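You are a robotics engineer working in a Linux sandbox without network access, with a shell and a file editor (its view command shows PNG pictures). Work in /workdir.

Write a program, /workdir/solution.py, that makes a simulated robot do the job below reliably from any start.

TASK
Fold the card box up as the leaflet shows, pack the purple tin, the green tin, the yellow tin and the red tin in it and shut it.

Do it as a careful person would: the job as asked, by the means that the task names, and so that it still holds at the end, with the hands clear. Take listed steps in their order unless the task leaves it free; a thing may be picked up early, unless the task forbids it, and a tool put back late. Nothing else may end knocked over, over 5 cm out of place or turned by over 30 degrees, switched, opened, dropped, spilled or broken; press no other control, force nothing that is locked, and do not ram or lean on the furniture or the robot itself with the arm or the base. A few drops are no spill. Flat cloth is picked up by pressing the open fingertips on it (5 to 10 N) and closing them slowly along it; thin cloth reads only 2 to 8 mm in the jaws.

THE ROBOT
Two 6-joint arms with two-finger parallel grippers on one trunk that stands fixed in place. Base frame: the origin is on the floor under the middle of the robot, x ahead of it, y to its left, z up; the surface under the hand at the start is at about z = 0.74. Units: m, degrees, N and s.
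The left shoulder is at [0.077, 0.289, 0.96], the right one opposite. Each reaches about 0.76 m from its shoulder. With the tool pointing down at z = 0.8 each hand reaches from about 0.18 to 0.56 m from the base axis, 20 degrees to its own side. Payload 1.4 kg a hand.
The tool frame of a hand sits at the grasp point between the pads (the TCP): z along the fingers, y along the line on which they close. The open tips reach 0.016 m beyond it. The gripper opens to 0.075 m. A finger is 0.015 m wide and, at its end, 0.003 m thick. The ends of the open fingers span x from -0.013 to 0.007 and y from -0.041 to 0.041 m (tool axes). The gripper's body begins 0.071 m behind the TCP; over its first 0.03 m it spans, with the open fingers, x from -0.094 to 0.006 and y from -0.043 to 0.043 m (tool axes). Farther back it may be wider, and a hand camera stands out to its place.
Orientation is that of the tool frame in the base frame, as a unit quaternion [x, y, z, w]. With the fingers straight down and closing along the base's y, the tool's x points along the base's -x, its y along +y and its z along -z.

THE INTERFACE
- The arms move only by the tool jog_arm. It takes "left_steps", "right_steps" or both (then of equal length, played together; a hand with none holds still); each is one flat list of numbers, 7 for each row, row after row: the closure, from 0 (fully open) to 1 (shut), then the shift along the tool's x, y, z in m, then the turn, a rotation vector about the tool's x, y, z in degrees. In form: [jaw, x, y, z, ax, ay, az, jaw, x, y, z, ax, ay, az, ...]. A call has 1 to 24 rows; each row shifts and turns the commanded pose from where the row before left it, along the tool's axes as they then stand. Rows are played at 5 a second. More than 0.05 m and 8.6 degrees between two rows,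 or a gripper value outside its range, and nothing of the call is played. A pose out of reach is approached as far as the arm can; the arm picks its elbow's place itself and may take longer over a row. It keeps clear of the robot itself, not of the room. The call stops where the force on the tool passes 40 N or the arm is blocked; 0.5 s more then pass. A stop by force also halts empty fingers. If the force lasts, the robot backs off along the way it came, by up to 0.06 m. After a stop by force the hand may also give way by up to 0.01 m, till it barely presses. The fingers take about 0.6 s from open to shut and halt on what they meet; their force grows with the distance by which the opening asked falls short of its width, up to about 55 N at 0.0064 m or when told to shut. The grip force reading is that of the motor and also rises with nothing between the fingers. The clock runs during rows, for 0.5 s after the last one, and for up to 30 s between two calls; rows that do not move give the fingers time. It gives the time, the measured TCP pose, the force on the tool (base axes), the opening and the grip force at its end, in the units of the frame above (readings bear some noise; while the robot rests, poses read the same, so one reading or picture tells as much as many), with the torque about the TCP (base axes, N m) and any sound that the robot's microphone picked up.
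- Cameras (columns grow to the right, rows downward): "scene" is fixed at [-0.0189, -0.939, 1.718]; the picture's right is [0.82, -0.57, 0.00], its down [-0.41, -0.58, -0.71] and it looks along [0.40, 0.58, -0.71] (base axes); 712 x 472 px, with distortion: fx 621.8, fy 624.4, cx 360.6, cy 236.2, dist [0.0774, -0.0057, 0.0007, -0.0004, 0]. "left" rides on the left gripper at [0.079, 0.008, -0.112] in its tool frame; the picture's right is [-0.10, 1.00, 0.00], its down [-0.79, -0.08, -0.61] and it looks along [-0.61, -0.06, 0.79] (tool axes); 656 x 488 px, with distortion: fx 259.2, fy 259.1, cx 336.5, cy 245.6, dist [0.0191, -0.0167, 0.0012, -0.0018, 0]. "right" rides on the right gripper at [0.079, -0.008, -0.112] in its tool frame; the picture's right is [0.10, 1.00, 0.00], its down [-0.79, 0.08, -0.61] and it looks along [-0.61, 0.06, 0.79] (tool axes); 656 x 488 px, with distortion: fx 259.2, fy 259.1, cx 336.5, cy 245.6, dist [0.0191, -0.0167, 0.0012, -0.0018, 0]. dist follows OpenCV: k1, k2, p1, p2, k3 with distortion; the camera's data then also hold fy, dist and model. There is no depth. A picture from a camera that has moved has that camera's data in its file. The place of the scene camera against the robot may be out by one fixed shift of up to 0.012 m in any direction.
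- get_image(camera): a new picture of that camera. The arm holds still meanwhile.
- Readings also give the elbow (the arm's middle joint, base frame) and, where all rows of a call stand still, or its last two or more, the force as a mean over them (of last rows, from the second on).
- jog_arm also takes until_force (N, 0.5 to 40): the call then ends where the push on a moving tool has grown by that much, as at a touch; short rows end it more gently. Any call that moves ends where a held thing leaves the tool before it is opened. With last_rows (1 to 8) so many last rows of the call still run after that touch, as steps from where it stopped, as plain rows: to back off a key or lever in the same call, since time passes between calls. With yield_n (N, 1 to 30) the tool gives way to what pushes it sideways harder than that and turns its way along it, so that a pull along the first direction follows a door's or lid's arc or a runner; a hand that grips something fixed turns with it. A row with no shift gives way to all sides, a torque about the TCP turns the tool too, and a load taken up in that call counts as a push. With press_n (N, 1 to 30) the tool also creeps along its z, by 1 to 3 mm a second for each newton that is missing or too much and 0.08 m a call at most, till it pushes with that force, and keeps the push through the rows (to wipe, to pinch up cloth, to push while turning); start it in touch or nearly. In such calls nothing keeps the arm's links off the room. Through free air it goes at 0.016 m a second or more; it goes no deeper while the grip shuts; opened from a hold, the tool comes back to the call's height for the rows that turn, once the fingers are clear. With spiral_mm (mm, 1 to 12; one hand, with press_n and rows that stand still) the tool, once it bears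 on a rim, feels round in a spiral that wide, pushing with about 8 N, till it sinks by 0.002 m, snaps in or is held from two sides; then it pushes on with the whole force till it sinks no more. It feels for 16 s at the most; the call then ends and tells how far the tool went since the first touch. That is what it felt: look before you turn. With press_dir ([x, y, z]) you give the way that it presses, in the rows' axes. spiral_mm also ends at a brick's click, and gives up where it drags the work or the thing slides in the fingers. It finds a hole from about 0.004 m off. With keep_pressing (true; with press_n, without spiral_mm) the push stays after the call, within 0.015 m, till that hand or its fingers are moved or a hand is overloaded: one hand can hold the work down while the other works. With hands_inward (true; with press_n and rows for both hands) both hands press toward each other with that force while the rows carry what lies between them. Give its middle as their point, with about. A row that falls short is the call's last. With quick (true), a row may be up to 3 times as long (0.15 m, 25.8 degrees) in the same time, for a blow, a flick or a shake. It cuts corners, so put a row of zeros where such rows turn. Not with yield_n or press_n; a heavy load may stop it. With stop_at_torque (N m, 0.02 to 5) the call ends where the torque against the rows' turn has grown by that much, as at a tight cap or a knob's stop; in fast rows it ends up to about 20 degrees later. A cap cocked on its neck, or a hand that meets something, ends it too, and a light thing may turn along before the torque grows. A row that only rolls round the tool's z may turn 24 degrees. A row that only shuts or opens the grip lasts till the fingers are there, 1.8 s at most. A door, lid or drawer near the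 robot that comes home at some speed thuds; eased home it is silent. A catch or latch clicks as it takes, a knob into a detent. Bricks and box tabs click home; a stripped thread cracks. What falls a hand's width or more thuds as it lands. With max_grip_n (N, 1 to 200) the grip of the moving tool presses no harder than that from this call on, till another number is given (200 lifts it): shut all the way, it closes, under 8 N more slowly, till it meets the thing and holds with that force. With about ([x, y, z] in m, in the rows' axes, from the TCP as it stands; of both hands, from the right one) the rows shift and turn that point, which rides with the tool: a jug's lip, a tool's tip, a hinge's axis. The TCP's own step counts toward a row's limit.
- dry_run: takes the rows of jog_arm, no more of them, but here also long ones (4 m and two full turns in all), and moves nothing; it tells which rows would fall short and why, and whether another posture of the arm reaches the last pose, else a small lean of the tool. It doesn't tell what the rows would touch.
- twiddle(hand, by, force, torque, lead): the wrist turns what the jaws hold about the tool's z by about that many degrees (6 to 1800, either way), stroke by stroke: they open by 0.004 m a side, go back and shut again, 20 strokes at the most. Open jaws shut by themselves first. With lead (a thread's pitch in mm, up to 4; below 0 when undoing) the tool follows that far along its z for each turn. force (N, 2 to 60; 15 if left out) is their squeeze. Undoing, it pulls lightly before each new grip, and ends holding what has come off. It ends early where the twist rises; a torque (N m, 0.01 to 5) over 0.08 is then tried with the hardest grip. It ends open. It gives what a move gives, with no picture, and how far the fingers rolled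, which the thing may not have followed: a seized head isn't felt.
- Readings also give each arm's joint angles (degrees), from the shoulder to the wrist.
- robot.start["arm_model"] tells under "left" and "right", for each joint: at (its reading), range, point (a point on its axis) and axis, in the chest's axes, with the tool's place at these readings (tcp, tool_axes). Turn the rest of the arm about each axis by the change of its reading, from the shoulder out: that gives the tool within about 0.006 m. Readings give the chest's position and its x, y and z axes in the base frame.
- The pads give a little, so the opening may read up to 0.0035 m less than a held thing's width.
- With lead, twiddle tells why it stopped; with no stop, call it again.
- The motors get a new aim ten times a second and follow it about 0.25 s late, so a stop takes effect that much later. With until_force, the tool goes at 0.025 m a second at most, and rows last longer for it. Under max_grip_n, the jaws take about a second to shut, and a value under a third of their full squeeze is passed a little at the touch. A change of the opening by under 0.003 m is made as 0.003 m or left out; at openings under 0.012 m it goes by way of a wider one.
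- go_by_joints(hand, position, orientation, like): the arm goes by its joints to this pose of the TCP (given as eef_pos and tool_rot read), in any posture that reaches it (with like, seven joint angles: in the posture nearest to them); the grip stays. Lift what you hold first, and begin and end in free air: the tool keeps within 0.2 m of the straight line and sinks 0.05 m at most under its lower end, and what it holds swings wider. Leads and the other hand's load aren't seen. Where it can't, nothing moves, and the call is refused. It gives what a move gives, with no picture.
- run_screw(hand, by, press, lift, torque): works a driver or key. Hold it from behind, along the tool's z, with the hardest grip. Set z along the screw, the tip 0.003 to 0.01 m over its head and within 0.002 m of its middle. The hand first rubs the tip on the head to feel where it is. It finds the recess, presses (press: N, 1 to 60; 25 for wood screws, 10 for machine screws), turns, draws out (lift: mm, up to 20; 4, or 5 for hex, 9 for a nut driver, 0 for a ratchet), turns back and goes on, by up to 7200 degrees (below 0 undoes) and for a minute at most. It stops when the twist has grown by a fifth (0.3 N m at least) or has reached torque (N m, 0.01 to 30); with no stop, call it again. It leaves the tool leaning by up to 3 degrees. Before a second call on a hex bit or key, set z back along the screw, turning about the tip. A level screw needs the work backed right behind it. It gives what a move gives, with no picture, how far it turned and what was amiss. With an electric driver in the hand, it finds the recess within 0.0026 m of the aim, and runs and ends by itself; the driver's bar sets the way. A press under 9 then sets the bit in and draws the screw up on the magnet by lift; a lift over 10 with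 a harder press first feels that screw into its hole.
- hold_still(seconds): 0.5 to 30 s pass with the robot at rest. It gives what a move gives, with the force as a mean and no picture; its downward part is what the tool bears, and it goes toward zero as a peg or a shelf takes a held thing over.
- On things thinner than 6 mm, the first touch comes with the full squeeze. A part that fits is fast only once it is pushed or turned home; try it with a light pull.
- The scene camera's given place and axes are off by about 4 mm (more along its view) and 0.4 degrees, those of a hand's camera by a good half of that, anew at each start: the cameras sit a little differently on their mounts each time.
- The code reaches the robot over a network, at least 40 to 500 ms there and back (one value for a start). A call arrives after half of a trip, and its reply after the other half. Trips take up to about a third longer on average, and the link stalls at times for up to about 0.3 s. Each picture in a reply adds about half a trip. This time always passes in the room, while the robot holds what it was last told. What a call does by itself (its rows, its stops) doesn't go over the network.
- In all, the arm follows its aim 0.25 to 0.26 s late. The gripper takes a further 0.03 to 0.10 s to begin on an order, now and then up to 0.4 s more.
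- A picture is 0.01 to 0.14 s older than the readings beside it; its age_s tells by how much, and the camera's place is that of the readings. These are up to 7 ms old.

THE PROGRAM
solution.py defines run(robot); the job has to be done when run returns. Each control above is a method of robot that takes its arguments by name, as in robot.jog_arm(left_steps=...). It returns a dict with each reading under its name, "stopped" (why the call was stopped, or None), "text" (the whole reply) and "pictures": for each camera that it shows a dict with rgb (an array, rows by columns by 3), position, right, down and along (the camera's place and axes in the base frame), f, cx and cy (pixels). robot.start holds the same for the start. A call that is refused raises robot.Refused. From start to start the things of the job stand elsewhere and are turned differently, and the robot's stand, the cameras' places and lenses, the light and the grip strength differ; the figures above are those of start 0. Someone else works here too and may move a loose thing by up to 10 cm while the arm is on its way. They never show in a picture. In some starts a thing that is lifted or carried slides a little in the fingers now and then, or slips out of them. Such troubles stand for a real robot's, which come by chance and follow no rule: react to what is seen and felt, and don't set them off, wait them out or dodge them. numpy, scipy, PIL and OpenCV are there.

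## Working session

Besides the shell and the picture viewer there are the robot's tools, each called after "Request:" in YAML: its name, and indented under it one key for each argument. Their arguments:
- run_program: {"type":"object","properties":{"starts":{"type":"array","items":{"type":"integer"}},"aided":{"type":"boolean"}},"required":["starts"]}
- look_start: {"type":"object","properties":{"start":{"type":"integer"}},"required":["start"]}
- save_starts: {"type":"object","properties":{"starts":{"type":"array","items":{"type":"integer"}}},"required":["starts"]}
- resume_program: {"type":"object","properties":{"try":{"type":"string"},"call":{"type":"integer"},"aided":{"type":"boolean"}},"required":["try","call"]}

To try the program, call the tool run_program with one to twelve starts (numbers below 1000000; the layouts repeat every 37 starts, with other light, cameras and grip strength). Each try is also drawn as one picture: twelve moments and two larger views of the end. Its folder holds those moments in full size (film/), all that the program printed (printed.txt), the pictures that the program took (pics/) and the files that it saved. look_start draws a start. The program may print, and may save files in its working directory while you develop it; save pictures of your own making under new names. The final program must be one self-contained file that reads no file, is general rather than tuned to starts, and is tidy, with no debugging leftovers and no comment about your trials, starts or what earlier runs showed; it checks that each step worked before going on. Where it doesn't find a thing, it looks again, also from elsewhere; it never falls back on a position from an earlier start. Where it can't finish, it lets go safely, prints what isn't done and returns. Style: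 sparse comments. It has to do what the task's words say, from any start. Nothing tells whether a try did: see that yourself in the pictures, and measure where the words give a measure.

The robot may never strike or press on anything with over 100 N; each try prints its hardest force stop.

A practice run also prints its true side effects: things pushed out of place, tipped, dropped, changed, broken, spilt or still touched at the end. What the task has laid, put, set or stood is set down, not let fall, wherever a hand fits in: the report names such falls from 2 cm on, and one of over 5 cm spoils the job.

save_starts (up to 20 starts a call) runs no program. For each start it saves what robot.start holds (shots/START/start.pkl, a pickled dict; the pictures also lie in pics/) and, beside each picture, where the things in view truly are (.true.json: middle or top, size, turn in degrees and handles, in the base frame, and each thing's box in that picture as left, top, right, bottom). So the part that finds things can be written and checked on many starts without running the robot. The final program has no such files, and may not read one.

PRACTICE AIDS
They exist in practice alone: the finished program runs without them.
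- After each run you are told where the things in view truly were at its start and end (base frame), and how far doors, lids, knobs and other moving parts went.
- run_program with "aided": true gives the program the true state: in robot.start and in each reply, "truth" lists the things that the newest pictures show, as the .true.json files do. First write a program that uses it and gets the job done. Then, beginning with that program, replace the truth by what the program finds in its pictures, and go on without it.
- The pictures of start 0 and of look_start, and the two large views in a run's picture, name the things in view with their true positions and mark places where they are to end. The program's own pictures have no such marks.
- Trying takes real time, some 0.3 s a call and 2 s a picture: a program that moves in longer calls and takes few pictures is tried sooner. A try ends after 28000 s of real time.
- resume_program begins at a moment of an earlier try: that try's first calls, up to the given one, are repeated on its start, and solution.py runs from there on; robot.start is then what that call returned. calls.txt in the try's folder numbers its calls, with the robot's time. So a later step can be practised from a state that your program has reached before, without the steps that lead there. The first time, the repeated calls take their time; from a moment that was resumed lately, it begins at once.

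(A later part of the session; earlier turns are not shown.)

```bash
cd /workdir; ls; cat tmp/p1.txt | tail -30; wc -l src/*.py
```

```text
__pycache__
pics
runs
shots
solution.py
src
start0
tmp
tools
 5 290 -165  -5 lf230 139s | ->380,-92,0 ->370,-128,-5 ->350,-68,5 ->360,-152,-20 ->380,16,0 ->360,4,-15 ->380,16,0 PT:0.2 ->360,-32,-5 RT:0.2
 0 467 -196  -8 lf211 121s | ->390,-188,-5 ->400,-224,0 ->400,-200,-10 ->430,-92,5 ->400,-80,-5 ->400,28,-5 ->440,-8,0 RT:1.0c1.8 Fr594,72 ->400,28,-5
   210 src/a_kin.py
    98 src/b_box.py
   260 src/c_see.py
   357 src/d_rig.py
   278 src/e_eyes.py
   544 src/f_acts.py
   219 src/g_job.py
   126 src/x_dev.py
    16 src/y_run.py
  2108 total
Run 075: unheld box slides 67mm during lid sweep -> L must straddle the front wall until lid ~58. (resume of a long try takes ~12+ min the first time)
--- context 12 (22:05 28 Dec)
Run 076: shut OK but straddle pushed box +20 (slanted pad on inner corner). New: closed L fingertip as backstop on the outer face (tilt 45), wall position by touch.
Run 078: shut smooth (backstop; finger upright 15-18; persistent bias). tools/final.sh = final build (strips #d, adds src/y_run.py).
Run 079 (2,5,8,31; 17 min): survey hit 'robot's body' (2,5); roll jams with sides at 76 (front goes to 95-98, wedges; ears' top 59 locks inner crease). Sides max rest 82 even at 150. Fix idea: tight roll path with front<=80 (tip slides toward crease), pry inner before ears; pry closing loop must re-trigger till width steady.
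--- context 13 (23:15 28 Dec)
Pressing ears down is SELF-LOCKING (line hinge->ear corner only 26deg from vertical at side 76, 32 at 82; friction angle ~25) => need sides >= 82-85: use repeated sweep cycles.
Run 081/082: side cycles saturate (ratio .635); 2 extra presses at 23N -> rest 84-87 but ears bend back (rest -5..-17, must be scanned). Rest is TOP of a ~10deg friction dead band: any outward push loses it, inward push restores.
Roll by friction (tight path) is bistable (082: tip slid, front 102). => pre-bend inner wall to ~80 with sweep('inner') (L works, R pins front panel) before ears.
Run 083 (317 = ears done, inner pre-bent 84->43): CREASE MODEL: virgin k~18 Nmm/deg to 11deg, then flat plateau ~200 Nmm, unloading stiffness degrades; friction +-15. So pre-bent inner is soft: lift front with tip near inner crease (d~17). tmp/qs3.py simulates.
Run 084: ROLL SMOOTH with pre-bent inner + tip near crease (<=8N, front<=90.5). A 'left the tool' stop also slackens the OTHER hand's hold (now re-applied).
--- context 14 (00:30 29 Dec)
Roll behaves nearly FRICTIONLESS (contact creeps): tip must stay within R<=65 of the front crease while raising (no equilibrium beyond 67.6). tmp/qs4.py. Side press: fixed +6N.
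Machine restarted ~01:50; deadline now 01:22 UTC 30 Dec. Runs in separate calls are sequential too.
```

```bash
cd /workdir; cat tmp/full.py; cat tools/mk.sh tools/final.sh; cat src/x_dev.py src/y_run.py; cat src/g_job.py
```

```text
def run(robot):
    g = begin(robot); carry_on(g)
    for hand in HANDS:
        with suppress(Trouble): g.park(hand)
    print('  end', g.state('scene'), {_short(k): round(v) for k, v in getattr(g, 'ta', {}).items()})
#!/bin/bash
cd /workdir; cat src/[a-w]_*.py src/x_dev.py "$@" > solution.py; python3 -m py_compile solution.py
#!/bin/bash
cd /workdir; cat src/[a-w]_*.py src/y_run.py | grep -v '#d$' > solution.py; python3 -m py_compile solution.py; wc -l solution.py


import pickle, os, time, builtins
def print(*a, **k):
    if os.path.basename(os.getcwd()) in ('workdir', 'tools'): return builtins.print(*a, **k)
    with open('log.txt', 'a') as f: builtins.print(*a, **k, file=f)
    if a and not str(a[0]).startswith((' ', '==', 'gauge', 'box')): builtins.print(*[str(x)[:150] for x in a], **k)
NAMES = {'card box ' + k: v for k, v in {'front wall': 'front', 'wall top': 'top', 'inner wall': 'inner', 'back wall': 'back', 'lid': 'lid', 'tuck flap': 'tuck'}.items()}
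for _a, _b in (('right', 'near'), ('left', 'far')):
    for _c, _d in (('side', 'side'), ('front ear', 'front ear'), ('back ear', 'back ear'), ('lid wing', 'wing')):
        NAMES[f'card box {_a} {_c}'] = f'{_b} {_d}'
def _short(k): return ''.join(w[0] for w in k.split()) if ' ' in k else k
def _note(g, reply):
    if not hasattr(g, 'ta'): g.ta = {}; g.tbox = None; g.ttins = {}; g.shown = {}; g.ttilt = 0
    truth = reply.get('truth') or []; g.fresh = set()
    for t in truth:
        n = t['name']
        if 'now' in t:
            k = NAMES.get(n, 'tuck' if 'flap' in n else n); g.ta[k] = t['now']; g.fresh.add(k)
        elif n.endswith(' tin'): g.ttins[n[:-4]] = np.array(t['centre']) * 1000 - [0, 0, 10]
        elif n == 'card box':
            c = np.array(t['centre']) * 1000; yaw = (t['yaw']) % 360 - 180; num = den = 0
            for u in truth:
                k = NAMES.get(u['name'])
                if k in PANELS and PANELS[k].parent == 'base' and 'pivot' in u:
                    m = PANELS[k].hinge; d = np.array(u['pivot'][:2]) * 1000 - c[:2]
                    num += m[0] * d[1] - m[1] * d[0]; den += m[0] * d[0] + m[1] * d[1]
            if den > 10000 and t['tilt'] < 3: yaw = (atan(num, den) + yaw) / 2
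            g.tbox = shift(c[0], c[1], TABLE) @ rz(yaw); g.ttilt = t['tilt']; g.fresh.add('box')
_call = Rig.call
def _call2(g, name, **a):
    g.calls = getattr(g, 'calls', 0) + 1; r = _call(g, name, **a)
    if name == 'get_image': _note(g, r)
    return r
Rig.call = _call2
def _where(g, B):
    if g.tbox is None: return ''
    D = inv(B) @ getattr(g, 'gauge', np.eye(4)) @ g.tbox
    return 'd(%.0f %.0f %.1f)%s ' % (D[0, 3], D[1, 3], yaw_of(D), ('' if 'box' in g.fresh else '~') + (' t%s' % g.ttilt if g.ttilt else ''))
def _state(g, cam):
    if not getattr(g, 'aided', False): return ''
    g.call('get_image', camera=cam)
    return _where(g, g.box.pose) + ' '.join('%s=%.0f' % (_short(k), v) for k, v in g.ta.items() if k in g.fresh and abs(v - g.box.angles.get(k, 0)) > 2.5)
Rig.state = _state
def _tips(g):
    return ' '.join('%s%s F%s' % (h[0], apply(inv(g.box.pose) @ a.pose, TIP).round(), (g.box.pose[:3, :3].T @ a.force).round()) for h, a in g.arms.items())
Rig.tips = _tips
def _planned(g, what, score, cost, text):
    if not getattr(g, 'quiet', 0): print('  plan', what, '%.2f cost %.2f' % (score, cost), text)
Rig.planned = _planned
def _stopped(g, hand, steps, rows, first, reply):
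    m = re.search(r'row (\d+)', reply['stopped'] or [l for l in reply['text'].split('\n') if 'out of reach' in l][0]); arm = g.arms[hand]
    s = steps[rows[min(first + int(m[1]), len(rows)) - 1][0]] if m else steps[-1]; q = arm.loaded(arm.solve(s.pose)[0], s.force, s.point)
    import traceback
    print('  at call', g.calls, [f.name + str(f.lineno) for f in traceback.extract_stack()[-6:-2]], 'q', q.round(), 'now', arm.q.round(), 'trunk %.2f' % g.off_trunk(hand, q, arm.width), 'F', arm.force.round(), 'w %.0f' % arm.width)
Rig.stopped = _stopped
def _trace(g, hand, k, step, lag):
    if getattr(g, 'verbose', 0) == 3:
        a = g.arms[hand]; u, v, z = apply(inv(g.ground('front')) @ a.pose, step.point); u -= 3
        if k in g.shots: g.call('get_image', camera=OTHER[hand])
        return print('   ', k, 'R %.1f polar %.0f' % (np.hypot(u, z - 1.5), atan(z - 1.5, u)), 'lag', (g.box.pose[:3, :3].T @ lag).round(), (g.box.pose[:3, :3].T @ a.force).round(), *['%s=%.0f' % (_short(n), g.ta[n]) for n in g.watch if n in g.fresh and k in g.shots])
    if getattr(g, 'verbose', 0):
        g.call('get_image', camera=OTHER[hand] if g.verbose == 2 else hand)
        return print('   ', k, 'lag', (g.box.pose[:3, :3].T @ lag).round(), (g.box.pose[:3, :3].T @ g.arms[hand].force).round(), 'w%.0f' % g.arms[hand].width, *['%s=%.0f' % (_short(n), g.ta[n]) for n in g.watch if n in g.fresh])
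    if norm(lag) > 7 or norm(g.arms[hand].force) > 18: print('   lag', hand, k, (g.box.pose[:3, :3].T @ lag).round(), (g.box.pose[:3, :3].T @ g.arms[hand].force).round())
Rig.trace = _trace
def _record(g, kind, hand, view, fit, scans=None):
    d = dict(kind=kind, hand=hand, lens={k: v for k, v in view.lens.items() if k != 'rgb'}, jpg=cv2.imencode('.png', view.lens['rgb'])[1], pose=view.pose, top=view.top,
             free=np.packbits(np.isfinite(view.free)), box=(g.box.pose, dict(g.box.angles)), scans=scans, ta=dict(g.ta), fresh=set(g.fresh), tbox=g.tbox, gauge=getattr(g, 'gauge', np.eye(4)), ttins=dict(g.ttins), tip=apply(g.arms[hand].pose, TIP))
    if kind == 'tin':
        d['tin'] = fit; print('  tin', fit[0], '%.2f' % fit[2], (fit[1][:2, 3] - apply(d['gauge'], g.ttins[fit[0]])[:2]).round(1) if fit[0] in g.ttins else '')
    elif fit is None: print('  ' + kind, hand, 'no fit')
    else:
        names = [n for a in scans or () for n in a]; e = view.pose @ inv(fit.camera) @ fit.box.pose @ inv(g.box.pose); tip = d['tip'] - [0, 0, 25]
        ang = ' '.join('%s=%.0f%s' % (_short(k), v, '/%.0f%s' % (g.ta[k], '' if k in g.fresh else '~') if k in g.ta else '') for k, v in fit.box.angles.items() if k in names or abs(v - g.box.angles[k]) > 4 or (k in g.fresh and abs(v - g.ta[k]) > 3))
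        print('  ' + kind, '#%d' % g.calls, hand, '%d/%d' % (fit.matched.sum(), fit.seen.sum()), *['%d/%d' % (fit.matched[moved_by(a)].sum(), fit.seen[moved_by(a)].sum()) for a in scans or ()], 'fix', (apply(e, tip) - tip).round(1), _where(g, fit.box.pose) + ang)
    pickle.dump(d, open('see_%04d.pkl' % g.calls, 'wb'))
Rig.record = _record
def _checkpoint(g, name):
    d = {k: v for k, v in g.__dict__.items() if k not in ('robot', 'sightings')}
    d.update(arms={h: a.__dict__ | {'step': tuple(a.step)} for h, a in g.arms.items()}, box=g.box.__dict__, fixtures={k: tuple(v) for k, v in g.fixtures.items()})
    pickle.dump(d, open('at_%d.pkl' % g.calls, 'wb')); print('  checkpoint', g.calls, 'cpu %.0f' % time.process_time())
Rig.checkpoint = _checkpoint
def restore(robot, run, call, cls=None):
    d = pickle.load(open('/workdir/runs/%s/at_%d.pkl' % (run, call), 'rb')); cls = cls or Job
    g = cls.__new__(cls); g.__dict__.update(d); g.robot = robot; g.sightings = []
    for h in HANDS:
        a = Arm.__new__(Arm); a.__dict__.update(d['arms'][h]); g.arms[h] = a
    g.box = Box(**d['box']); g.fixtures = {k: Solid(*v) for k, v in d['fixtures'].items()} | FIXTURES
    g.setbacks = 0; g.margins = dict(MARGINS); g.aided = 'truth' in robot.start; g.busy = dict(g.busy) if isinstance(g.busy, dict) else {}
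    for a in g.arms.values(): a.step = Step(*getattr(a, 'step', [a.command]))
    return g
def begin(robot):
    g = Job(robot); _note(g, robot.start); g.aided = 'truth' in robot.start; g.next = 0
    g.find_blank(); g.survey(); g.look_around()
    if g.aided:
        g.gauge = g.box.pose @ inv(g.tbox)
        print('gauge', untwist(inv(g.tbox) @ g.box.pose).round(1), {k: (v - apply(g.gauge, g.ttins[k]))[:2].round().tolist() for k, v in g.tins.items() if k in g.ttins})
    print('box', g.box.pose[:2, 3].round(), '%.0f' % yaw_of(g.box.pose), 'top', g.top.round().tolist()); g.checkpoint('cal')
    return g
def why(g, hand, poses, width, force=None, point=TIP, box=None, touch=(), top=1, rise=0, alone=0):
    arm = g.arms[hand]; q, slack = arm.solve(poses); pushed = q if force is None else arm.loaded(q, force, point)
    parts = {'j%d' % (j + 1): np.minimum(np.minimum(q, pushed) - LOWEST, HIGHEST - np.maximum(q, pushed))[..., j] / 7 for j in range(6)}
    parts['reach'] = (slack - (0 if force is None else 0.35 * norm(force, axis=-1))) / 12
    c = arm.balls(q, np.broadcast_to(width, slack.shape)); need = np.minimum(0.2 * FROM_TIP, 20)
    for name, solid in (g.fixtures | {n: tin_solid(p) for n, p in g.tins.items()} | (box or g.box).solids()).items():
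        gap = np.where(REAL, distance(solid, c) - RADII, np.inf)
        parts[name] = (np.where(ON_FINGER, np.inf, gap / need) if name in touch else np.where(FROM_TIP > 15, gap / need, np.inf) if name == 'table' else gap / (need + 4)).min(-1)
    parts['trunk'] = (distance(BOARD, balls(hand, pushed, np.broadcast_to(width, slack.shape))) - RADII - 7).min(-1) / 12
    tot = np.min([v.min(-1) for v in parts.values()], 0)
    for i in np.argsort(-tot)[:top]:
        print('  why', hand, ' '.join('%s[%d]=%.2f' % (k, v[i].argmin(), v[i].min()) for k, v in sorted(parts.items(), key=lambda kv: kv[1][i].min())[:3]))
_rate = Rig.rate
def _rate2(g, hand, poses, width, **k):
    s = _rate(g, hand, poses, width, **k)
    if s.max() < getattr(g, 'explain', -9) and len(s) > 4 and not getattr(g, 'quiet', 0): why(g, hand, poses, width, **k)
    return s
Rig.rate = _rate2
def carry_on(g, last=99):
    try:
        for k, step in list(enumerate(g.steps()))[g.next:last]:
            g.next = k; step()
    except Trouble as t:
        print('NOT DONE', g.doing, t); g.withdraw()
    except Exception:
        import traceback; print('CRASH'); [print(l) for l in traceback.format_exc().splitlines()[-9:] if l.strip(' ~^')]


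def run(robot):
    job = Job(robot)
    try:
        for step in [job.find_blank, job.survey, job.look_around] + job.steps():
            step()
        print('The box is folded, packed and shut.')
    except (Trouble, robot.Refused) as trouble:
        print(f'Not done: {job.doing}, nor what comes after it ({trouble}).')
        if job.box is None:
            return
        job.withdraw()
    for hand in HANDS:
        with suppress(Trouble, robot.Refused):
            job.park(hand)


SPRING, STARTED = 0.58, 19.0
HANDIEST = shift(395, 30, TABLE) @ rz(-3)
SPOTS = [(-37, -36, CARD), (35, -36, CARD), (-37, 27, CARD), (35, 27, CARD)]


def unhandy(poses, wanted=HANDIEST):
    off = poses[..., :2, 3] - wanted[:2, 3]
    return norm([off[..., 0] / 200, off[..., 1] / 300, (yaw_of(poses) - yaw_of(wanted)) / 60], axis=0)


def any_angle(name, most=110):
    return {name: np.arange(-40 if name.endswith('ear') else 0, most, 1.5)}


class Job(Hands):
    """The steps in their order; each is looked at afterward and done again where needed."""

    def until(self, what, done, act, check, tries=4, detour=None):
        self.doing, self.setbacks, self.margins = what, 0, dict(MARGINS)
        for _ in range(tries):
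            if done():
                return
            print('==', what)  #d
            try:
                self.arrange(act)
                hard = detour and self.prospect(act, self.box) < -0.3
                self.perform(max(act, detour, key=partial(self.prospect, box=self.box)) if hard else act)
            except Trouble as trouble:
                print(f'{what}: {trouble}')
                self.setbacks += 1
                if isinstance(trouble, Unreachable):
                    self.margins = {what: max(margin - 2, 0) for what, margin in self.margins.items()}
                else:
                    self.withdraw()
            check()
            self.checkpoint(what)  #d
        if not done():
            raise Trouble('it did not work out')

    def perform(self, act):
        list(act())
        self.busy.clear()

    def prospect(self, act, box):
        """How well the act could be done if the box lay so."""
        real, (self.box, self.merits) = (self.box, self.merits), (box, [])
        self.quiet = getattr(self, 'quiet', 0) + 1  #d
        try:
            next(act())
            return max(min(self.merits), -2.5)
        except Unreachable:
            return -3
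        finally:
            self.box, self.merits = real
            self.quiet -= 1  #d

    def free_places(self):
        """Poses to which the box can slide without meeting anything, the handiest first."""
        x, y, yaw = (a[:, 0] for a in grid(np.arange(300, 480, 10), np.arange(-260, 100, 12), np.arange(-20, 21, 5)))
        poses = shift(x, y, TABLE) @ rz(yaw)
        order = np.argsort(unhandy(poses))
        poses = poses[order[self.on_table(apply(poses[order], np.c_[PANELS['base'].outline, [0] * 4]), -12).all(-1)]]
        rim = rim_points(panel_poses(self.box, self.box.pose))[0][::2]
        solids = [(self.fixtures['leaflet'], 15)] + [(tin_solid(place), 14) for place in self.tins.values() if not self.inside(place)]
        start = apply(self.box.pose, rim)
        for solid, margin in solids:
            need = min(margin, distance(solid, start).min() - 2)
            for share in (1, 0.7, 0.4):
                poses = poses[distance(solid, start + share * (apply(poses, rim) - start)).min(-1) > (margin if share == 1 else need)]
        return poses

    def arrange(self, act):
        """Slides the box if the act would go much better elsewhere."""
        walls = [name for name in SIDES if self.box.angles[name] > 60] + ['front'] * (self.box.angles['front'] > 80)
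        here = self.prospect(act, self.box) + 0.2 * bool(self.setbacks) - 0.35 * max(self.setbacks - 1, 0)
        if here > 0.25 or not walls:
            return
        poses, best, slide = self.free_places(), here + 0.25 - 0.6 * unhandy(self.box.pose), None
        for count in range(60):
            if len(poses) == 0 or best > 0.5 - 0.6 * unhandy(poses[0]) - 0.01 * count:
                break
            pose, poses = poses[0], poses[unhandy(poses, poses[0]) > 0.14]
            value = min(self.prospect(act, Box(pose, self.box.angles)), 0.5) - 0.6 * unhandy(pose)
            if value > best:
                slides = [partial(self.carry, wall, pose) for wall in walls]
                merits = {option: self.prospect(option, self.box) for option in slides}
                if max(merits.values()) > 0:
                    best, slide = value, max(merits, key=merits.get)
        print('  arrange %.2f -> %.2f' % (here, best), count, slide and (slide.args[0], slide.args[1][:2, 3], round(yaw_of(slide.args[1]))))  #d
        if slide:
            self.perform(slide)
            self.inspect()

    def flap(self, name, most, wanted):
        sweeps, states = [], any_angle(name)
        if 'side' in name:
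            # Hard folding bends a side's ears back.
            side, ears = (a[:, 0] for a in grid(states[name], [0, -7, -14, -22, -30]))
            states = {panel: (side if panel == name else ears)[(side > 65) | (ears == 0)] for panel in family(name)}

        def act():
            if self.box.angles[name] < 10:
                yield from self.pry(name)
                self.box.angles[name] = STARTED
            else:
                yield from self.sweep(name, most)
                self.box.angles[name] = SPRING * (most - 10)
                sweeps.append(most)

        self.until('fold the ' + name, lambda: self.box.angles[name] >= wanted - 4 * len(sweeps), act, lambda: self.inspect(states), 12)

    def flaps(self, kind, most, wanted):
        """The easier one comes first, since the box can then be slid farther."""
        def ease(name):
            return self.box.angles[name] + self.prospect(partial(self.sweep, name, most), self.box.but({name: STARTED}))

        for name in sorted(('near ' + kind, 'far ' + kind), key=ease, reverse=True):
            self.flap(name, most, wanted)

    def ear(self, name):
        mosts = [157, 160, 162, 162, 162]

        def act():
            yield from self.fold_ear(name, mosts[0])
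            self.box.angles[name] = 88
            del mosts[0]

        self.until('fold the ' + name, lambda: self.box.angles[name] >= 76, act, lambda: self.inspect(any_angle(name, 125)))

    def front(self):
        front, curl = (a[:, 0] for a in grid(np.r_[0, 9:70:3], np.arange(28, 130, 4)))
        front, curl = front[curl < 70 + front], curl[curl < 70 + front]
        states = {name: np.r_[row, LATCHED[name]] for name, row in zip(ROLL, (front, 0.2 * curl, 0.8 * curl))}

        def act():
            # The ears could not be pressed down while a side leans outward.
            for side in SIDES:
                if self.box.angles[side] < 77:
                    yield from self.carry(side, self.box.pose)
                    self.box.angles[side] = 83
            yield from self.roll_front()

        self.until('fold the front wall', lambda: self.box.angles['front'] > 80, act, lambda: self.inspect(states), 5)
        self.box.angles.update(LATCHED)

    def back(self):
        def act():
            yield from self.fold_back()
            self.box.angles['back'] = 29

        self.until('fold the back wall', lambda: self.box.angles['back'] > 17, act, lambda: self.inspect(any_angle('back', 70)))

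    def flat(self):
        def act():
            yield from self.press_flat()
            self.box.angles['back'] = 3

        self.until('lay the lid flat', lambda: self.box.angles['back'] < 10, act, lambda: self.inspect(any_angle('back', 70)))

    def room_for(self, colour, places, solids=()):
        others = [tin_solid(place) for other, place in self.tins.items() if other != colour]
        return np.min([distance(solid, places + [0, 0, 10]) for solid in others + list(solids)], 0) - TIN_RADIUS

    def free_spots(self, but=None):
        others = [place for colour, place in self.tins.items() if colour != but]
        return [spot for spot in apply(self.box.pose, SPOTS) if cdist([spot], others).min() > 48]

    def pack(self, colour):
        x, y = (a[:, 0] for a in grid(np.arange(-49, 50, 4), np.arange(-48, 41, 3)))
        places = apply(self.box.pose, np.c_[x, y, 0 * x + CARD])
        costs = cdist(self.free_spots(colour) or apply(self.box.pose, SPOTS), places) / 40 + np.clip(5 - self.room_for(colour, places), 0, None) / 5
        return self.bring(colour, places[costs.argmin(1)], costs.min(1) / 10 + 0.15 * np.arange(len(costs)))

    def fetch(self, colour):
        """Stands a tin that is hard to reach on a part of the table from where it can be packed."""
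        x, y = (a[:, 0] for a in grid(np.arange(self.top[0, 0] + 45, self.top[1, 0] - 40, 35), self.top[1, 1] - np.arange(45, 320, 35)))
        places, real = np.c_[x, y, 0 * x + TABLE], self.tins[colour]
        room = self.room_for(colour, places, [self.fixtures['leaflet'], *self.box.solids().values()])
        costs = np.maximum(abs(norm((places - shoulder('left')[:3, 3])[:, :2], axis=1) - 390) - 90, 0) / 200 + np.clip(50 - room, 0, None) / 100
        costs += 20 * ((room < 15) | (norm(places - self.box.pose[:3, 3], axis=1) < 120) | (norm(places - real, axis=1) < 40))
        for i in np.argsort(costs)[:16]:
            self.tins[colour] = places[i]
            costs[i] += max(0.5 - self.prospect(partial(self.pack, colour), self.box), 0) - 50
        self.tins[colour], best = real, np.argsort(costs)[:6]
        return self.bring(colour, places[best], costs[best] + 50)

    def tin(self, colour):
        first = self.tins[colour]

        def check():
            if colour not in self.tins:
                self.inspect()
                self.find_tin(colour, likely=[first, self.box.pose[:3, 3], *self.free_spots()[:1]])

        def done():
            """A tin that has come down out of place may stay there if it leaves room for the others."""
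            left = sum(not self.inside(place) for place in self.tins.values())
            return self.inside(self.tins[colour]) and (len(self.free_spots()) >= left or self.setbacks > 2)

        self.until(f'pack the {colour} tin', done, partial(self.pack, colour), check, 7, partial(self.fetch, colour))

    def lid(self):
        back, lid = (a[:, 0] for a in grid(np.arange(8, 90, 4), np.arange(0, 96, 4.5)))
        states = dict(back=back, lid=lid, tuck=np.where(back + lid > 168, 87.0, 60))

        def act():
            yield from self.shut()
            self.box.angles.update(back=88, lid=94, tuck=85)

        self.until('shut the lid', lambda: self.box.angles['back'] + self.box.angles['lid'] > 174, act, lambda: self.inspect(states))

    def steps(self):
        ends = ('near ', 'far ')
        return ([partial(self.flaps, 'side', 148, 83), partial(self.flap, 'inner', 106, 32)] + [partial(self.ear, end + 'front ear') for end in ends]
                + [self.front] + [partial(self.ear, end + 'back ear') for end in ends] + [self.back, self.flat]
                + [partial(self.flaps, 'wing', 174, 84), partial(self.flap, 'tuck', 114, 52), self.back]
                + [partial(self.tin, colour) for colour in HUES] + [self.lid])
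```

```bash
cd /workdir; cat src/d_rig.py
```

```text
# Spread of what is calibrated: joint offsets, the camera's mount, the arm's foot.
CAL_SPREAD = np.r_[[3.5] * 6, [1.5] * 3, [0.23] * 3, [4] * 3, [0.57] * 3]
MARGINS = {"robot's body": 7, 'other arm': 3}
PARKED = {hand: shift(280, 330 * SIDE[hand], 960) @ DOWN for hand in HANDS}
PARKING = {hand: Solid(shift(200, 320 * SIDE[hand], 1140), np.array([180, 70, 200]), 0) for hand in HANDS}
Step = namedtuple('Step', 'pose width force point', defaults=(None, np.zeros(3), TIP))


class Arm:
    """One arm's readings, and the model that turns them into true poses."""

    def __init__(self, hand, reply):
        self.hand, self.cal = hand, np.zeros(18)
        self.sag, self.way = np.zeros(6), np.zeros(6)
        self.read(reply)
        self.resync()
        self.step, self.gape, self.astray = Step(self.command), GAPE, False
        self.lens = reply['pictures'][hand]
        self.mount = inv(self.command) @ camera_pose(self.lens)

    def read(self, reply):
        self.q = ik(self.hand, tool_pose(reply, self.hand))[0]
        self.force = -np.array(reply.get(self.hand + '_mean force', reply[self.hand + '_wrist_force']))
        self.width, self.posture = reply[self.hand + '_grip_width'] * 1000, reply[self.hand + '_joint angles']
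        self.squeeze = reply[self.hand + '_gripper_force']  #d

    def resync(self):
        self.command, self.aim = fk(self.hand, self.q), self.q - self.sag

    def foot(self, cal):
        return shoulder(self.hand) @ twist(cal[12:]) @ inv(shoulder(self.hand))

    def true(self, q, cal=None):
        cal = self.cal if cal is None else cal
        return self.foot(cal) @ fk(self.hand, q + cal[:6])

    def camera(self, q, cal=None):
        cal = self.cal if cal is None else cal
        return self.true(q, cal) @ self.mount @ twist(cal[6:12])

    def solve(self, T):
        q, slack = ik(self.hand, inv(self.foot(self.cal)) @ T)
        return q - self.cal[:6], slack

    def balls(self, q, width):
        return apply(self.foot(self.cal), balls(self.hand, q + self.cal[:6], width))

    @property
    def strain(self):
        return ik(self.hand, self.command)[0] - self.sag - self.q

    @property
    def links(self):
        """Joint angles with the flex that lies beyond the encoders."""
        return self.q - FLEX * (self.strain - np.clip(self.strain, -STICTION, STICTION))

    @property
    def pose(self):
        return self.true(self.links)

    @property
    def goal(self):
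        return self.true(self.aim)

    def loaded(self, q, force, point):
        """The joint command under which the arm stands at q and exerts the force."""
        return q + self.sag + (1 + FLEX) * (compliance(self.hand, q, point) @ np.asarray(force, float)[..., None])[..., 0]

    def rows(self, step):
        q = self.solve(step.pose)[0]
        q = np.clip(q + max(LOWEST[2] - q[2], 0) * np.array([0, -0.5, 1, -0.5, 0, 0]), LOWEST, HIGHEST)
        self.way = np.clip(self.way + (q - self.aim) / (0.5 * STICTION), -1, 1)
        self.step, self.aim, self.gape = step, q, self.gape if step.width is None else float(np.clip(step.width, 0, GAPE))
        target = fk(self.hand, np.clip(self.loaded(q, step.force, step.point) + 0.7 * self.way * STICTION, LOWEST, HIGHEST))
        change = untwist(inv(self.command) @ target)
        for left in range(1 + int(max(norm(change[:3]) / 45, norm(change[3:]) / 8.4)), 0, -1):
            change = untwist(inv(self.command) @ target) / left
            self.command = self.command @ twist(change)
            yield [1 - self.gape / GAPE, *change[:3] / 1000, *change[3:]]


def between(A, B, pace=25.0, point=TIP):
    """Poses that take a point of the tool along a straight line from A to B."""
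    change = untwist(inv(A @ shift(*point)) @ B @ shift(*point))
    count = 1 + int(max(norm(change[:3]) / pace, norm(change[3:]) / 7))
    return [A @ shift(*point) @ twist(change * (i + 1) / count) @ shift(*-point) for i in range(count)]


def reach(q):
    return np.minimum(q - LOWEST, HIGHEST - q).min(-1) / 7


def rows_of(conditions, rows, count):
    return {key: value[rows] if np.ndim(value) > 1 and len(value) == count else value for key, value in conditions.items()}


def merit(score, cost):
    return np.minimum(score, 1) + 0.2 * score - cost - 10 * (score < 0.1)


def shortlist(score, cost, count):
    order = np.argsort(-merit(score, np.ravel(cost)))
    return order[(score > 0.05)[order] & (np.ravel(cost) < 50)[order]][:count]


class Rig:
    """Both arms, what stands around them, and moves that keep clear of it."""

    def __init__(self, robot):
        self.robot = robot
        self.arms = {hand: Arm(hand, robot.start) for hand in HANDS}
        self.box, self.tins, self.fixtures, self.margins = None, {}, dict(FIXTURES), dict(MARGINS)
        self.heard, self.busy, self.laden, self.merits, self.setbacks = '', {}, set(), [], 0

    def call(self, name, **args):
        reply = getattr(self.robot, name)(**args)
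        if 'left_eef_pos' in reply:
            for arm in self.arms.values():
                arm.read(reply)
        self.heard += ''.join(line for line in reply.get('text', '').splitlines() if line.startswith('heard'))
        return reply

    def play(self, hand, steps, **options):
        """Card that slides out of the jaws stops a call, too, but does no harm."""
        arm, other = self.arms[hand], self.arms[OTHER[hand]]
        rows = [(i, row, arm.command) for i, step in enumerate(steps) for row in arm.rows(step)]
        for first in range(0, len(rows), 24):
            part = rows[first:first + 24]
            reply = self.call('jog_arm', **{hand + '_steps': [x for _, row, _ in part for x in row]}, **options)
            reason = reply['stopped'] or ''.join(line for line in reply['text'].splitlines() if 'out of reach' in line)
            if not reason:
                continue
            print(' slid' if 'left the tool' in reason else 'STOP', hand, reason[:20 if 'left the tool' in reason else 200])  #d
            if 'left the tool' not in reason: self.stopped(hand, steps, rows, first, reply)  #d
            i, _, command = part[:int((re.findall(r'row (\d+)', reason) + [24])[0])][-1]
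            self.margins = {what: min(margin + 4 * (what in reason), 19) for what, margin in self.margins.items()}
            arm.resync()
            arm.astray = other.astray = True
            if not reply['stopped'] and norm(steps[i].force) > 3:
                arm.command = command
            slack = other.step.force[2] < -8 < other.force[2]
            if slack:
                print('  slack', other.force.round())  #d
                other.resync()
            if 'left the tool' not in reason or hand in self.laden:
                raise Trouble(f'the {hand} arm was stopped')
            self.play(other.hand, [other.step] * 3 * int(slack))
            return self.play(hand, steps[i:], **options)

    def move(self, hand, pose, width=None, force=np.zeros(3), point=TIP, pace=25.0, rest=1, **options):
        poses = between(self.arms[hand].goal, pose, pace, point)
        self.play(hand, [Step(T, width, force, point) for T in poses + [pose] * rest], **options)

    def off_trunk(self, hand, q, width):
        centres, foot = balls(hand, q, width), Solid(shoulder(hand) @ shift(10, 0, -10), np.array([0, 0, 55]), 55)
        gaps = np.minimum(distance(BOARD, centres), np.where(FROM_TIP < 200, distance(foot, centres), np.inf)) - RADII
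        return (gaps.min(-1) - self.margins["robot's body"]) / 12

    def apart(self, ours, theirs):
        """The room between each of our ways and each of theirs."""
        radii, gaps = RADII[BULKY], []
        for way in ours:
            squares = [cdist(way[k], theirs[:, k].reshape(-1, 3), 'sqeuclidean').reshape(-1, len(radii), len(theirs), theirs.shape[2]).min(0) for k in (0, 1)]
            squares = np.minimum(*squares).reshape(len(radii), len(theirs), -1, len(radii)).min(2)
            gaps.append((np.sqrt(squares) - radii[:, None, None] - radii).min((0, 2)))
        return (np.array(gaps) - self.margins['other arm']) / 20

    def rate(self, hand, poses, width, force=None, point=TIP, box=None, touch=(), rise=28, alone=False):
        """For each row of poses, which is entered from above: 1 or more if all are in easy reach and well clear, below 0 if not possible."""
        arm = self.arms[hand]
        q, slack = arm.solve(poses)
        pushed, above = q if force is None else arm.loaded(q, force, point), arm.solve(shift(z=rise) @ poses[:, 0])[0]
        slack = slack - (0 if force is None else 0.35 * norm(force, axis=-1))
        score = np.minimum(np.min([reach(q), reach(pushed), np.minimum(slack / 12, 1.5)], (0, 2)), 0.1 + reach(above))
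        live = score > 0
        if live.any():
            width = np.broadcast_to(width, slack.shape)[live]
            centres = arm.balls(q[live], width)
            clear = self.clearance(centres, (box or self.box).pick((live,)), touch)
            if alone:
                clear = np.minimum(clear, (distance(PARKING[OTHER[hand]], centres) - RADII).min(-1) / 15)
            trunk = np.minimum(self.off_trunk(hand, pushed[live], width).min(-1), 0.1 + self.off_trunk(hand, above[live], width[:, 0]))
            score[live] = np.min([score[live], clear.min(-1), trunk], 0)
        return score

    def gaps(self, centres, box):
        solids = self.fixtures | {name: tin_solid(place) for name, place in self.tins.items()} | box.solids()
        return {name: np.where(REAL, distance(solid, centres) - RADII, np.inf) for name, solid in solids.items()}

    def clearance(self, centres, box, touch):
        need = np.minimum(0.2 * FROM_TIP, 20)
        score = np.full(centres.shape[:-2], 1.5)
        for name, gap in self.gaps(centres, box).items():
            if name in touch:
                gap = np.where(ON_FINGER, np.inf, gap / need)
            elif name == 'table':
                gap = np.where(FROM_TIP > 15, gap / need, np.inf)
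            else:
                gap = gap / (need + 4)
            score = np.minimum(score, gap.min(-1))
        return score

    def bulk(self, hand, poses, width, force=None, point=TIP, **_):
        """For each row of poses, the arm's larger balls where they truly are and where the robot is told to put them."""
        arm = self.arms[hand]
        q = arm.solve(poses)[0]
        told = balls(hand, q if force is None else arm.loaded(q, force, point), width)
        return np.stack([arm.balls(q, width), told], 1)[..., BULKY, :].reshape(len(poses), 2, -1, 3)

    def room(self, hand, bulk):
        other = self.arms[OTHER[hand]]
        told = balls(other.hand, ik(other.hand, other.command)[0], other.width)
        return self.apart(bulk, np.array([[other.balls(other.links, other.width), told]])[..., BULKY, :])[:, 0]

    def shaken(self, cost):
        """After a setback, another of the good ways gets its turn."""
        return cost + 0.5 * bool(self.setbacks) * np.random.default_rng(self.setbacks).random(np.shape(cost))

    def choose(self, scores, cost, what):
        """The best hand and its best way, given each hand's scores."""
        merits = merit(np.reshape(scores, (2, -1)), np.ravel(self.shaken(cost)))
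        hand, i = np.unravel_index(np.argmax(merits), merits.shape)
        self.planned(what, np.ravel(scores[hand])[i], np.ravel(cost)[i], HANDS[hand])  #d
        if np.ravel(scores[hand])[i] < 0.05:
            raise Unreachable('found no way to ' + what)
        self.merits.append(merits[hand, i])
        return HANDS[hand], i

    def go(self, hand, pose, width=None):
        """Goes through free air; the other hand makes way if it has to."""
        other, way = OTHER[hand], self.route(hand, pose, width)
        if other not in self.busy and (way is None or self.room(hand, self.bulk(hand, np.array([way]), GAPE))[0] < 2):
            self.park(other)
            way = self.route(hand, pose, width)
        self.travel(hand, way, width)

    def park(self, hand):
        crowded = OTHER[hand] not in self.busy and self.room(hand, self.bulk(hand, PARKED[hand][None, None], GAPE))[0] < 1.5
        for hand in [OTHER[hand]] * int(crowded) + [hand]:
            if abs(untwist(inv(PARKED[hand]) @ self.arms[hand].goal)).max() > 15:
                self.travel(hand, self.route(hand, PARKED[hand]))

    def travel(self, hand, way, width=None):
        arm = self.arms[hand]
        if way is None:
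            raise Trouble(f'found no way for the {hand} hand to move')
        self.play(hand, [Step(T, width) for T in way + way[-1:] * 2])
        if arm.astray or abs(arm.aim - arm.q).max() > 2:
            print('  astray', hand, arm.astray, (arm.aim - arm.q).round(1))  #d
            # Rows are relative, so after a stop the commanded pose is set anew.
            with suppress(self.robot.Refused):
                quaternion = Rotation.from_matrix(arm.command[:3, :3]).as_quat()
                self.call('go_by_joints', hand=hand, position=list(arm.command[:3, 3] / 1000), orientation=list(quaternion), like=list(arm.posture))
                self.play(hand, [Step(way[-1])] * 2)
                arm.astray = False
            print('  astray', hand, arm.astray, (arm.aim - arm.q).round(1))  #d
            if abs(arm.aim - arm.q).max() > 2 and norm(arm.force) > 10:
                raise Trouble(f'the {hand} hand has met something')
        arm.sag = np.clip(arm.sag + 0.5 * (arm.aim - arm.q), -0.8, 0.8)

    def route(self, hand, pose, width=None):
        """The shortest clear way through raised, withdrawn and random poses, or None."""
        arm = self.arms[hand]
        width = max(arm.gape if width is None else width, arm.width)
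        poses = np.array([arm.goal, pose])
        ends = arm.solve(poses)[0]
        along_way, turned, x, y, z = np.random.default_rng(0).random((5, 70, 1))
        spots = arm.true(ends[0] + (ends[1] - ends[0]) * np.clip(2 * turned[:, 0, None] - 0.5, 0, 1))
        spots[:, :3, 3] = poses[0, :3, 3] + (poses[1] - poses[0])[:3, 3] * along_way + np.c_[200 * x - 110, (260 * y - 40) * SIDE[hand], 170 * z]
        near = [shift(z=d) @ poses for d in (30, 70, 130)] + [poses @ shift(z=-d) for d in (30, 70)]
        nodes = np.vstack([ends, arm.solve(np.concatenate(near + [spots]))[0]])

        def margins(q):
            """A fast hand strays from its way, so the fingertips need as much room as the rest."""
            true = arm.balls(q, width)
            room = self.room(hand, np.stack([true, balls(hand, q, width)], 1)[..., BULKY, :])
            gaps = self.gaps(true, self.box)
            fixed, loose = (np.min([gaps[name] for name in names], (0, 2)) for names in (self.fixtures, set(gaps) - set(self.fixtures)))
            return np.stack([reach(q), fixed / 25, loose / 35, self.off_trunk(hand, q, width), room - 0.2], -1)

        def span(a, b):
            return norm((a - b) * [7, 7, 6, 3, 3, 2], axis=-1)

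        def lacks(q):
            need = np.minimum(0.8, (wanted + span(q[:, None], ends)[..., None] / [200, 150, 100, 200, 200]).min(1))
            return np.maximum(need - margins(q), 0).max(-1)

        wanted = np.minimum(margins(ends), 0.8) - 0.1
        nodes = nodes[lacks(nodes) < 0.3]
        cost, worst = span(nodes[:, None], nodes) + 40, {}
        for _ in range(80):
            before = dijkstra(cost, indices=1, return_predecessors=True)[1]
            path = [0]
            while path[-1] != 1:
                path.append(before[path[-1]])
            legs = [tuple(sorted(leg)) for leg in zip(path, path[1:])]
            if all(leg in worst for leg in legs):
                break
            for a, b in set(legs) - set(worst):
                lack = lacks(np.linspace(nodes[a], nodes[b], 3 + int(span(nodes[a], nodes[b]) / 18)))
                worst[a, b] = lack.max()
                cost[a, b] = cost[b, a] = cost[a, b] + 3000 * lack.max() ** 2 + 100 * lack.sum()
        lack = max(worst.get(leg, 9) for leg in legs)
        if lack > 0.2: print('  route', hand, 'lack %.2f' % lack, wanted.min(1).round(2))  #d
        if lack > 0.6:
            return None
        way = []
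        for a, b in zip(nodes[path], nodes[path[1:]]):
            way += list(arm.true(np.linspace(a, b, 1 + len(between(arm.true(a), arm.true(b), 35)))[1:]))
        return way

    def land(self, hand, pose, point=TIP):
        """Lowers the hand till it touches; tells how much higher than in the pose that was."""
        arm = self.arms[hand]
        self.move(hand, shift(z=7) @ pose, pace=7, rest=2)
        free, sag = arm.force[2], apply(arm.pose, point)[2] - apply(pose, point)[2] - 7
        if sag > 12:
            raise Trouble(f'the {hand} hand has met something')
        for height in (3.5, 1.5, -0.5, -2.5, -5, -8, -12, -16):
            self.move(hand, shift(z=height) @ pose, rest=2)
            found = apply(arm.pose, point)[2] - apply(pose, point)[2]
            # A leaning tool gives way before much force shows.
            if arm.force[2] < free - 3.5 or found - height > max(sag, 0) + 4.5:
                print('  land', hand, height, 'F %.1f -> %.1f' % (free, arm.force[2]), (apply(arm.pose, point) - apply(pose, point)).round(1), 'sag %.1f' % sag)  #d
                return found
        raise Trouble(f'the {hand} hand felt nothing under it')

    def follow(self, hand, steps, bias=np.zeros(3), gain=0.15, most=5, patience=0):
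        """Plays the steps two at a time, pushing harder or less as the soft wrist lags or leads."""
        arm = self.arms[hand]
        for k in range(0, len(steps), 2):
            two = steps[k:k + 2]
            for part in [two] + [two[-1:]] * patience:
                self.play(hand, [step._replace(force=step.force + bias) for step in part + part[-1:]])
                lag = apply(part[-1].pose, part[-1].point) - apply(arm.pose, part[-1].point)
                bias = np.clip(bias + gain * lag, -most, most)
                self.trace(hand, k, part[-1], lag)  #d
                if lag @ part[-1].force <= 7 * norm(part[-1].force):
                    break
            if norm(lag) > 20:
                raise Trouble(f'the {hand} hand is held up')
        return bias

    def withdraw(self):
        """Takes both hands off whatever they touch."""
        for hand in sorted(HANDS, key=lambda hand: self.busy.get(hand) == 'holds'):
            arm = self.arms[hand]
            self.busy.pop(hand, None)
            with suppress(Trouble):
                self.play(hand, [Step(arm.pose, arm.width + 12)] * 3, max_grip_n=200)
            aside, up, back = np.array([(0, 40, 20), (0, 40, 0), (0, 20, 30), (0, 0, 45), (15, 25, 0), (40, 20, 0)]).T
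            ways = shift(0, aside * SIDE[hand], up) @ arm.pose @ shift(z=-back)
            score = np.minimum(self.rate(hand, ways[:, None], arm.gape, rise=0), self.room(hand, self.bulk(hand, ways[:, None], arm.gape)))
            with suppress(Trouble):
                self.move(hand, ways[np.argmax(np.minimum(score, 0.5) - aside / 100)], pace=12)
```

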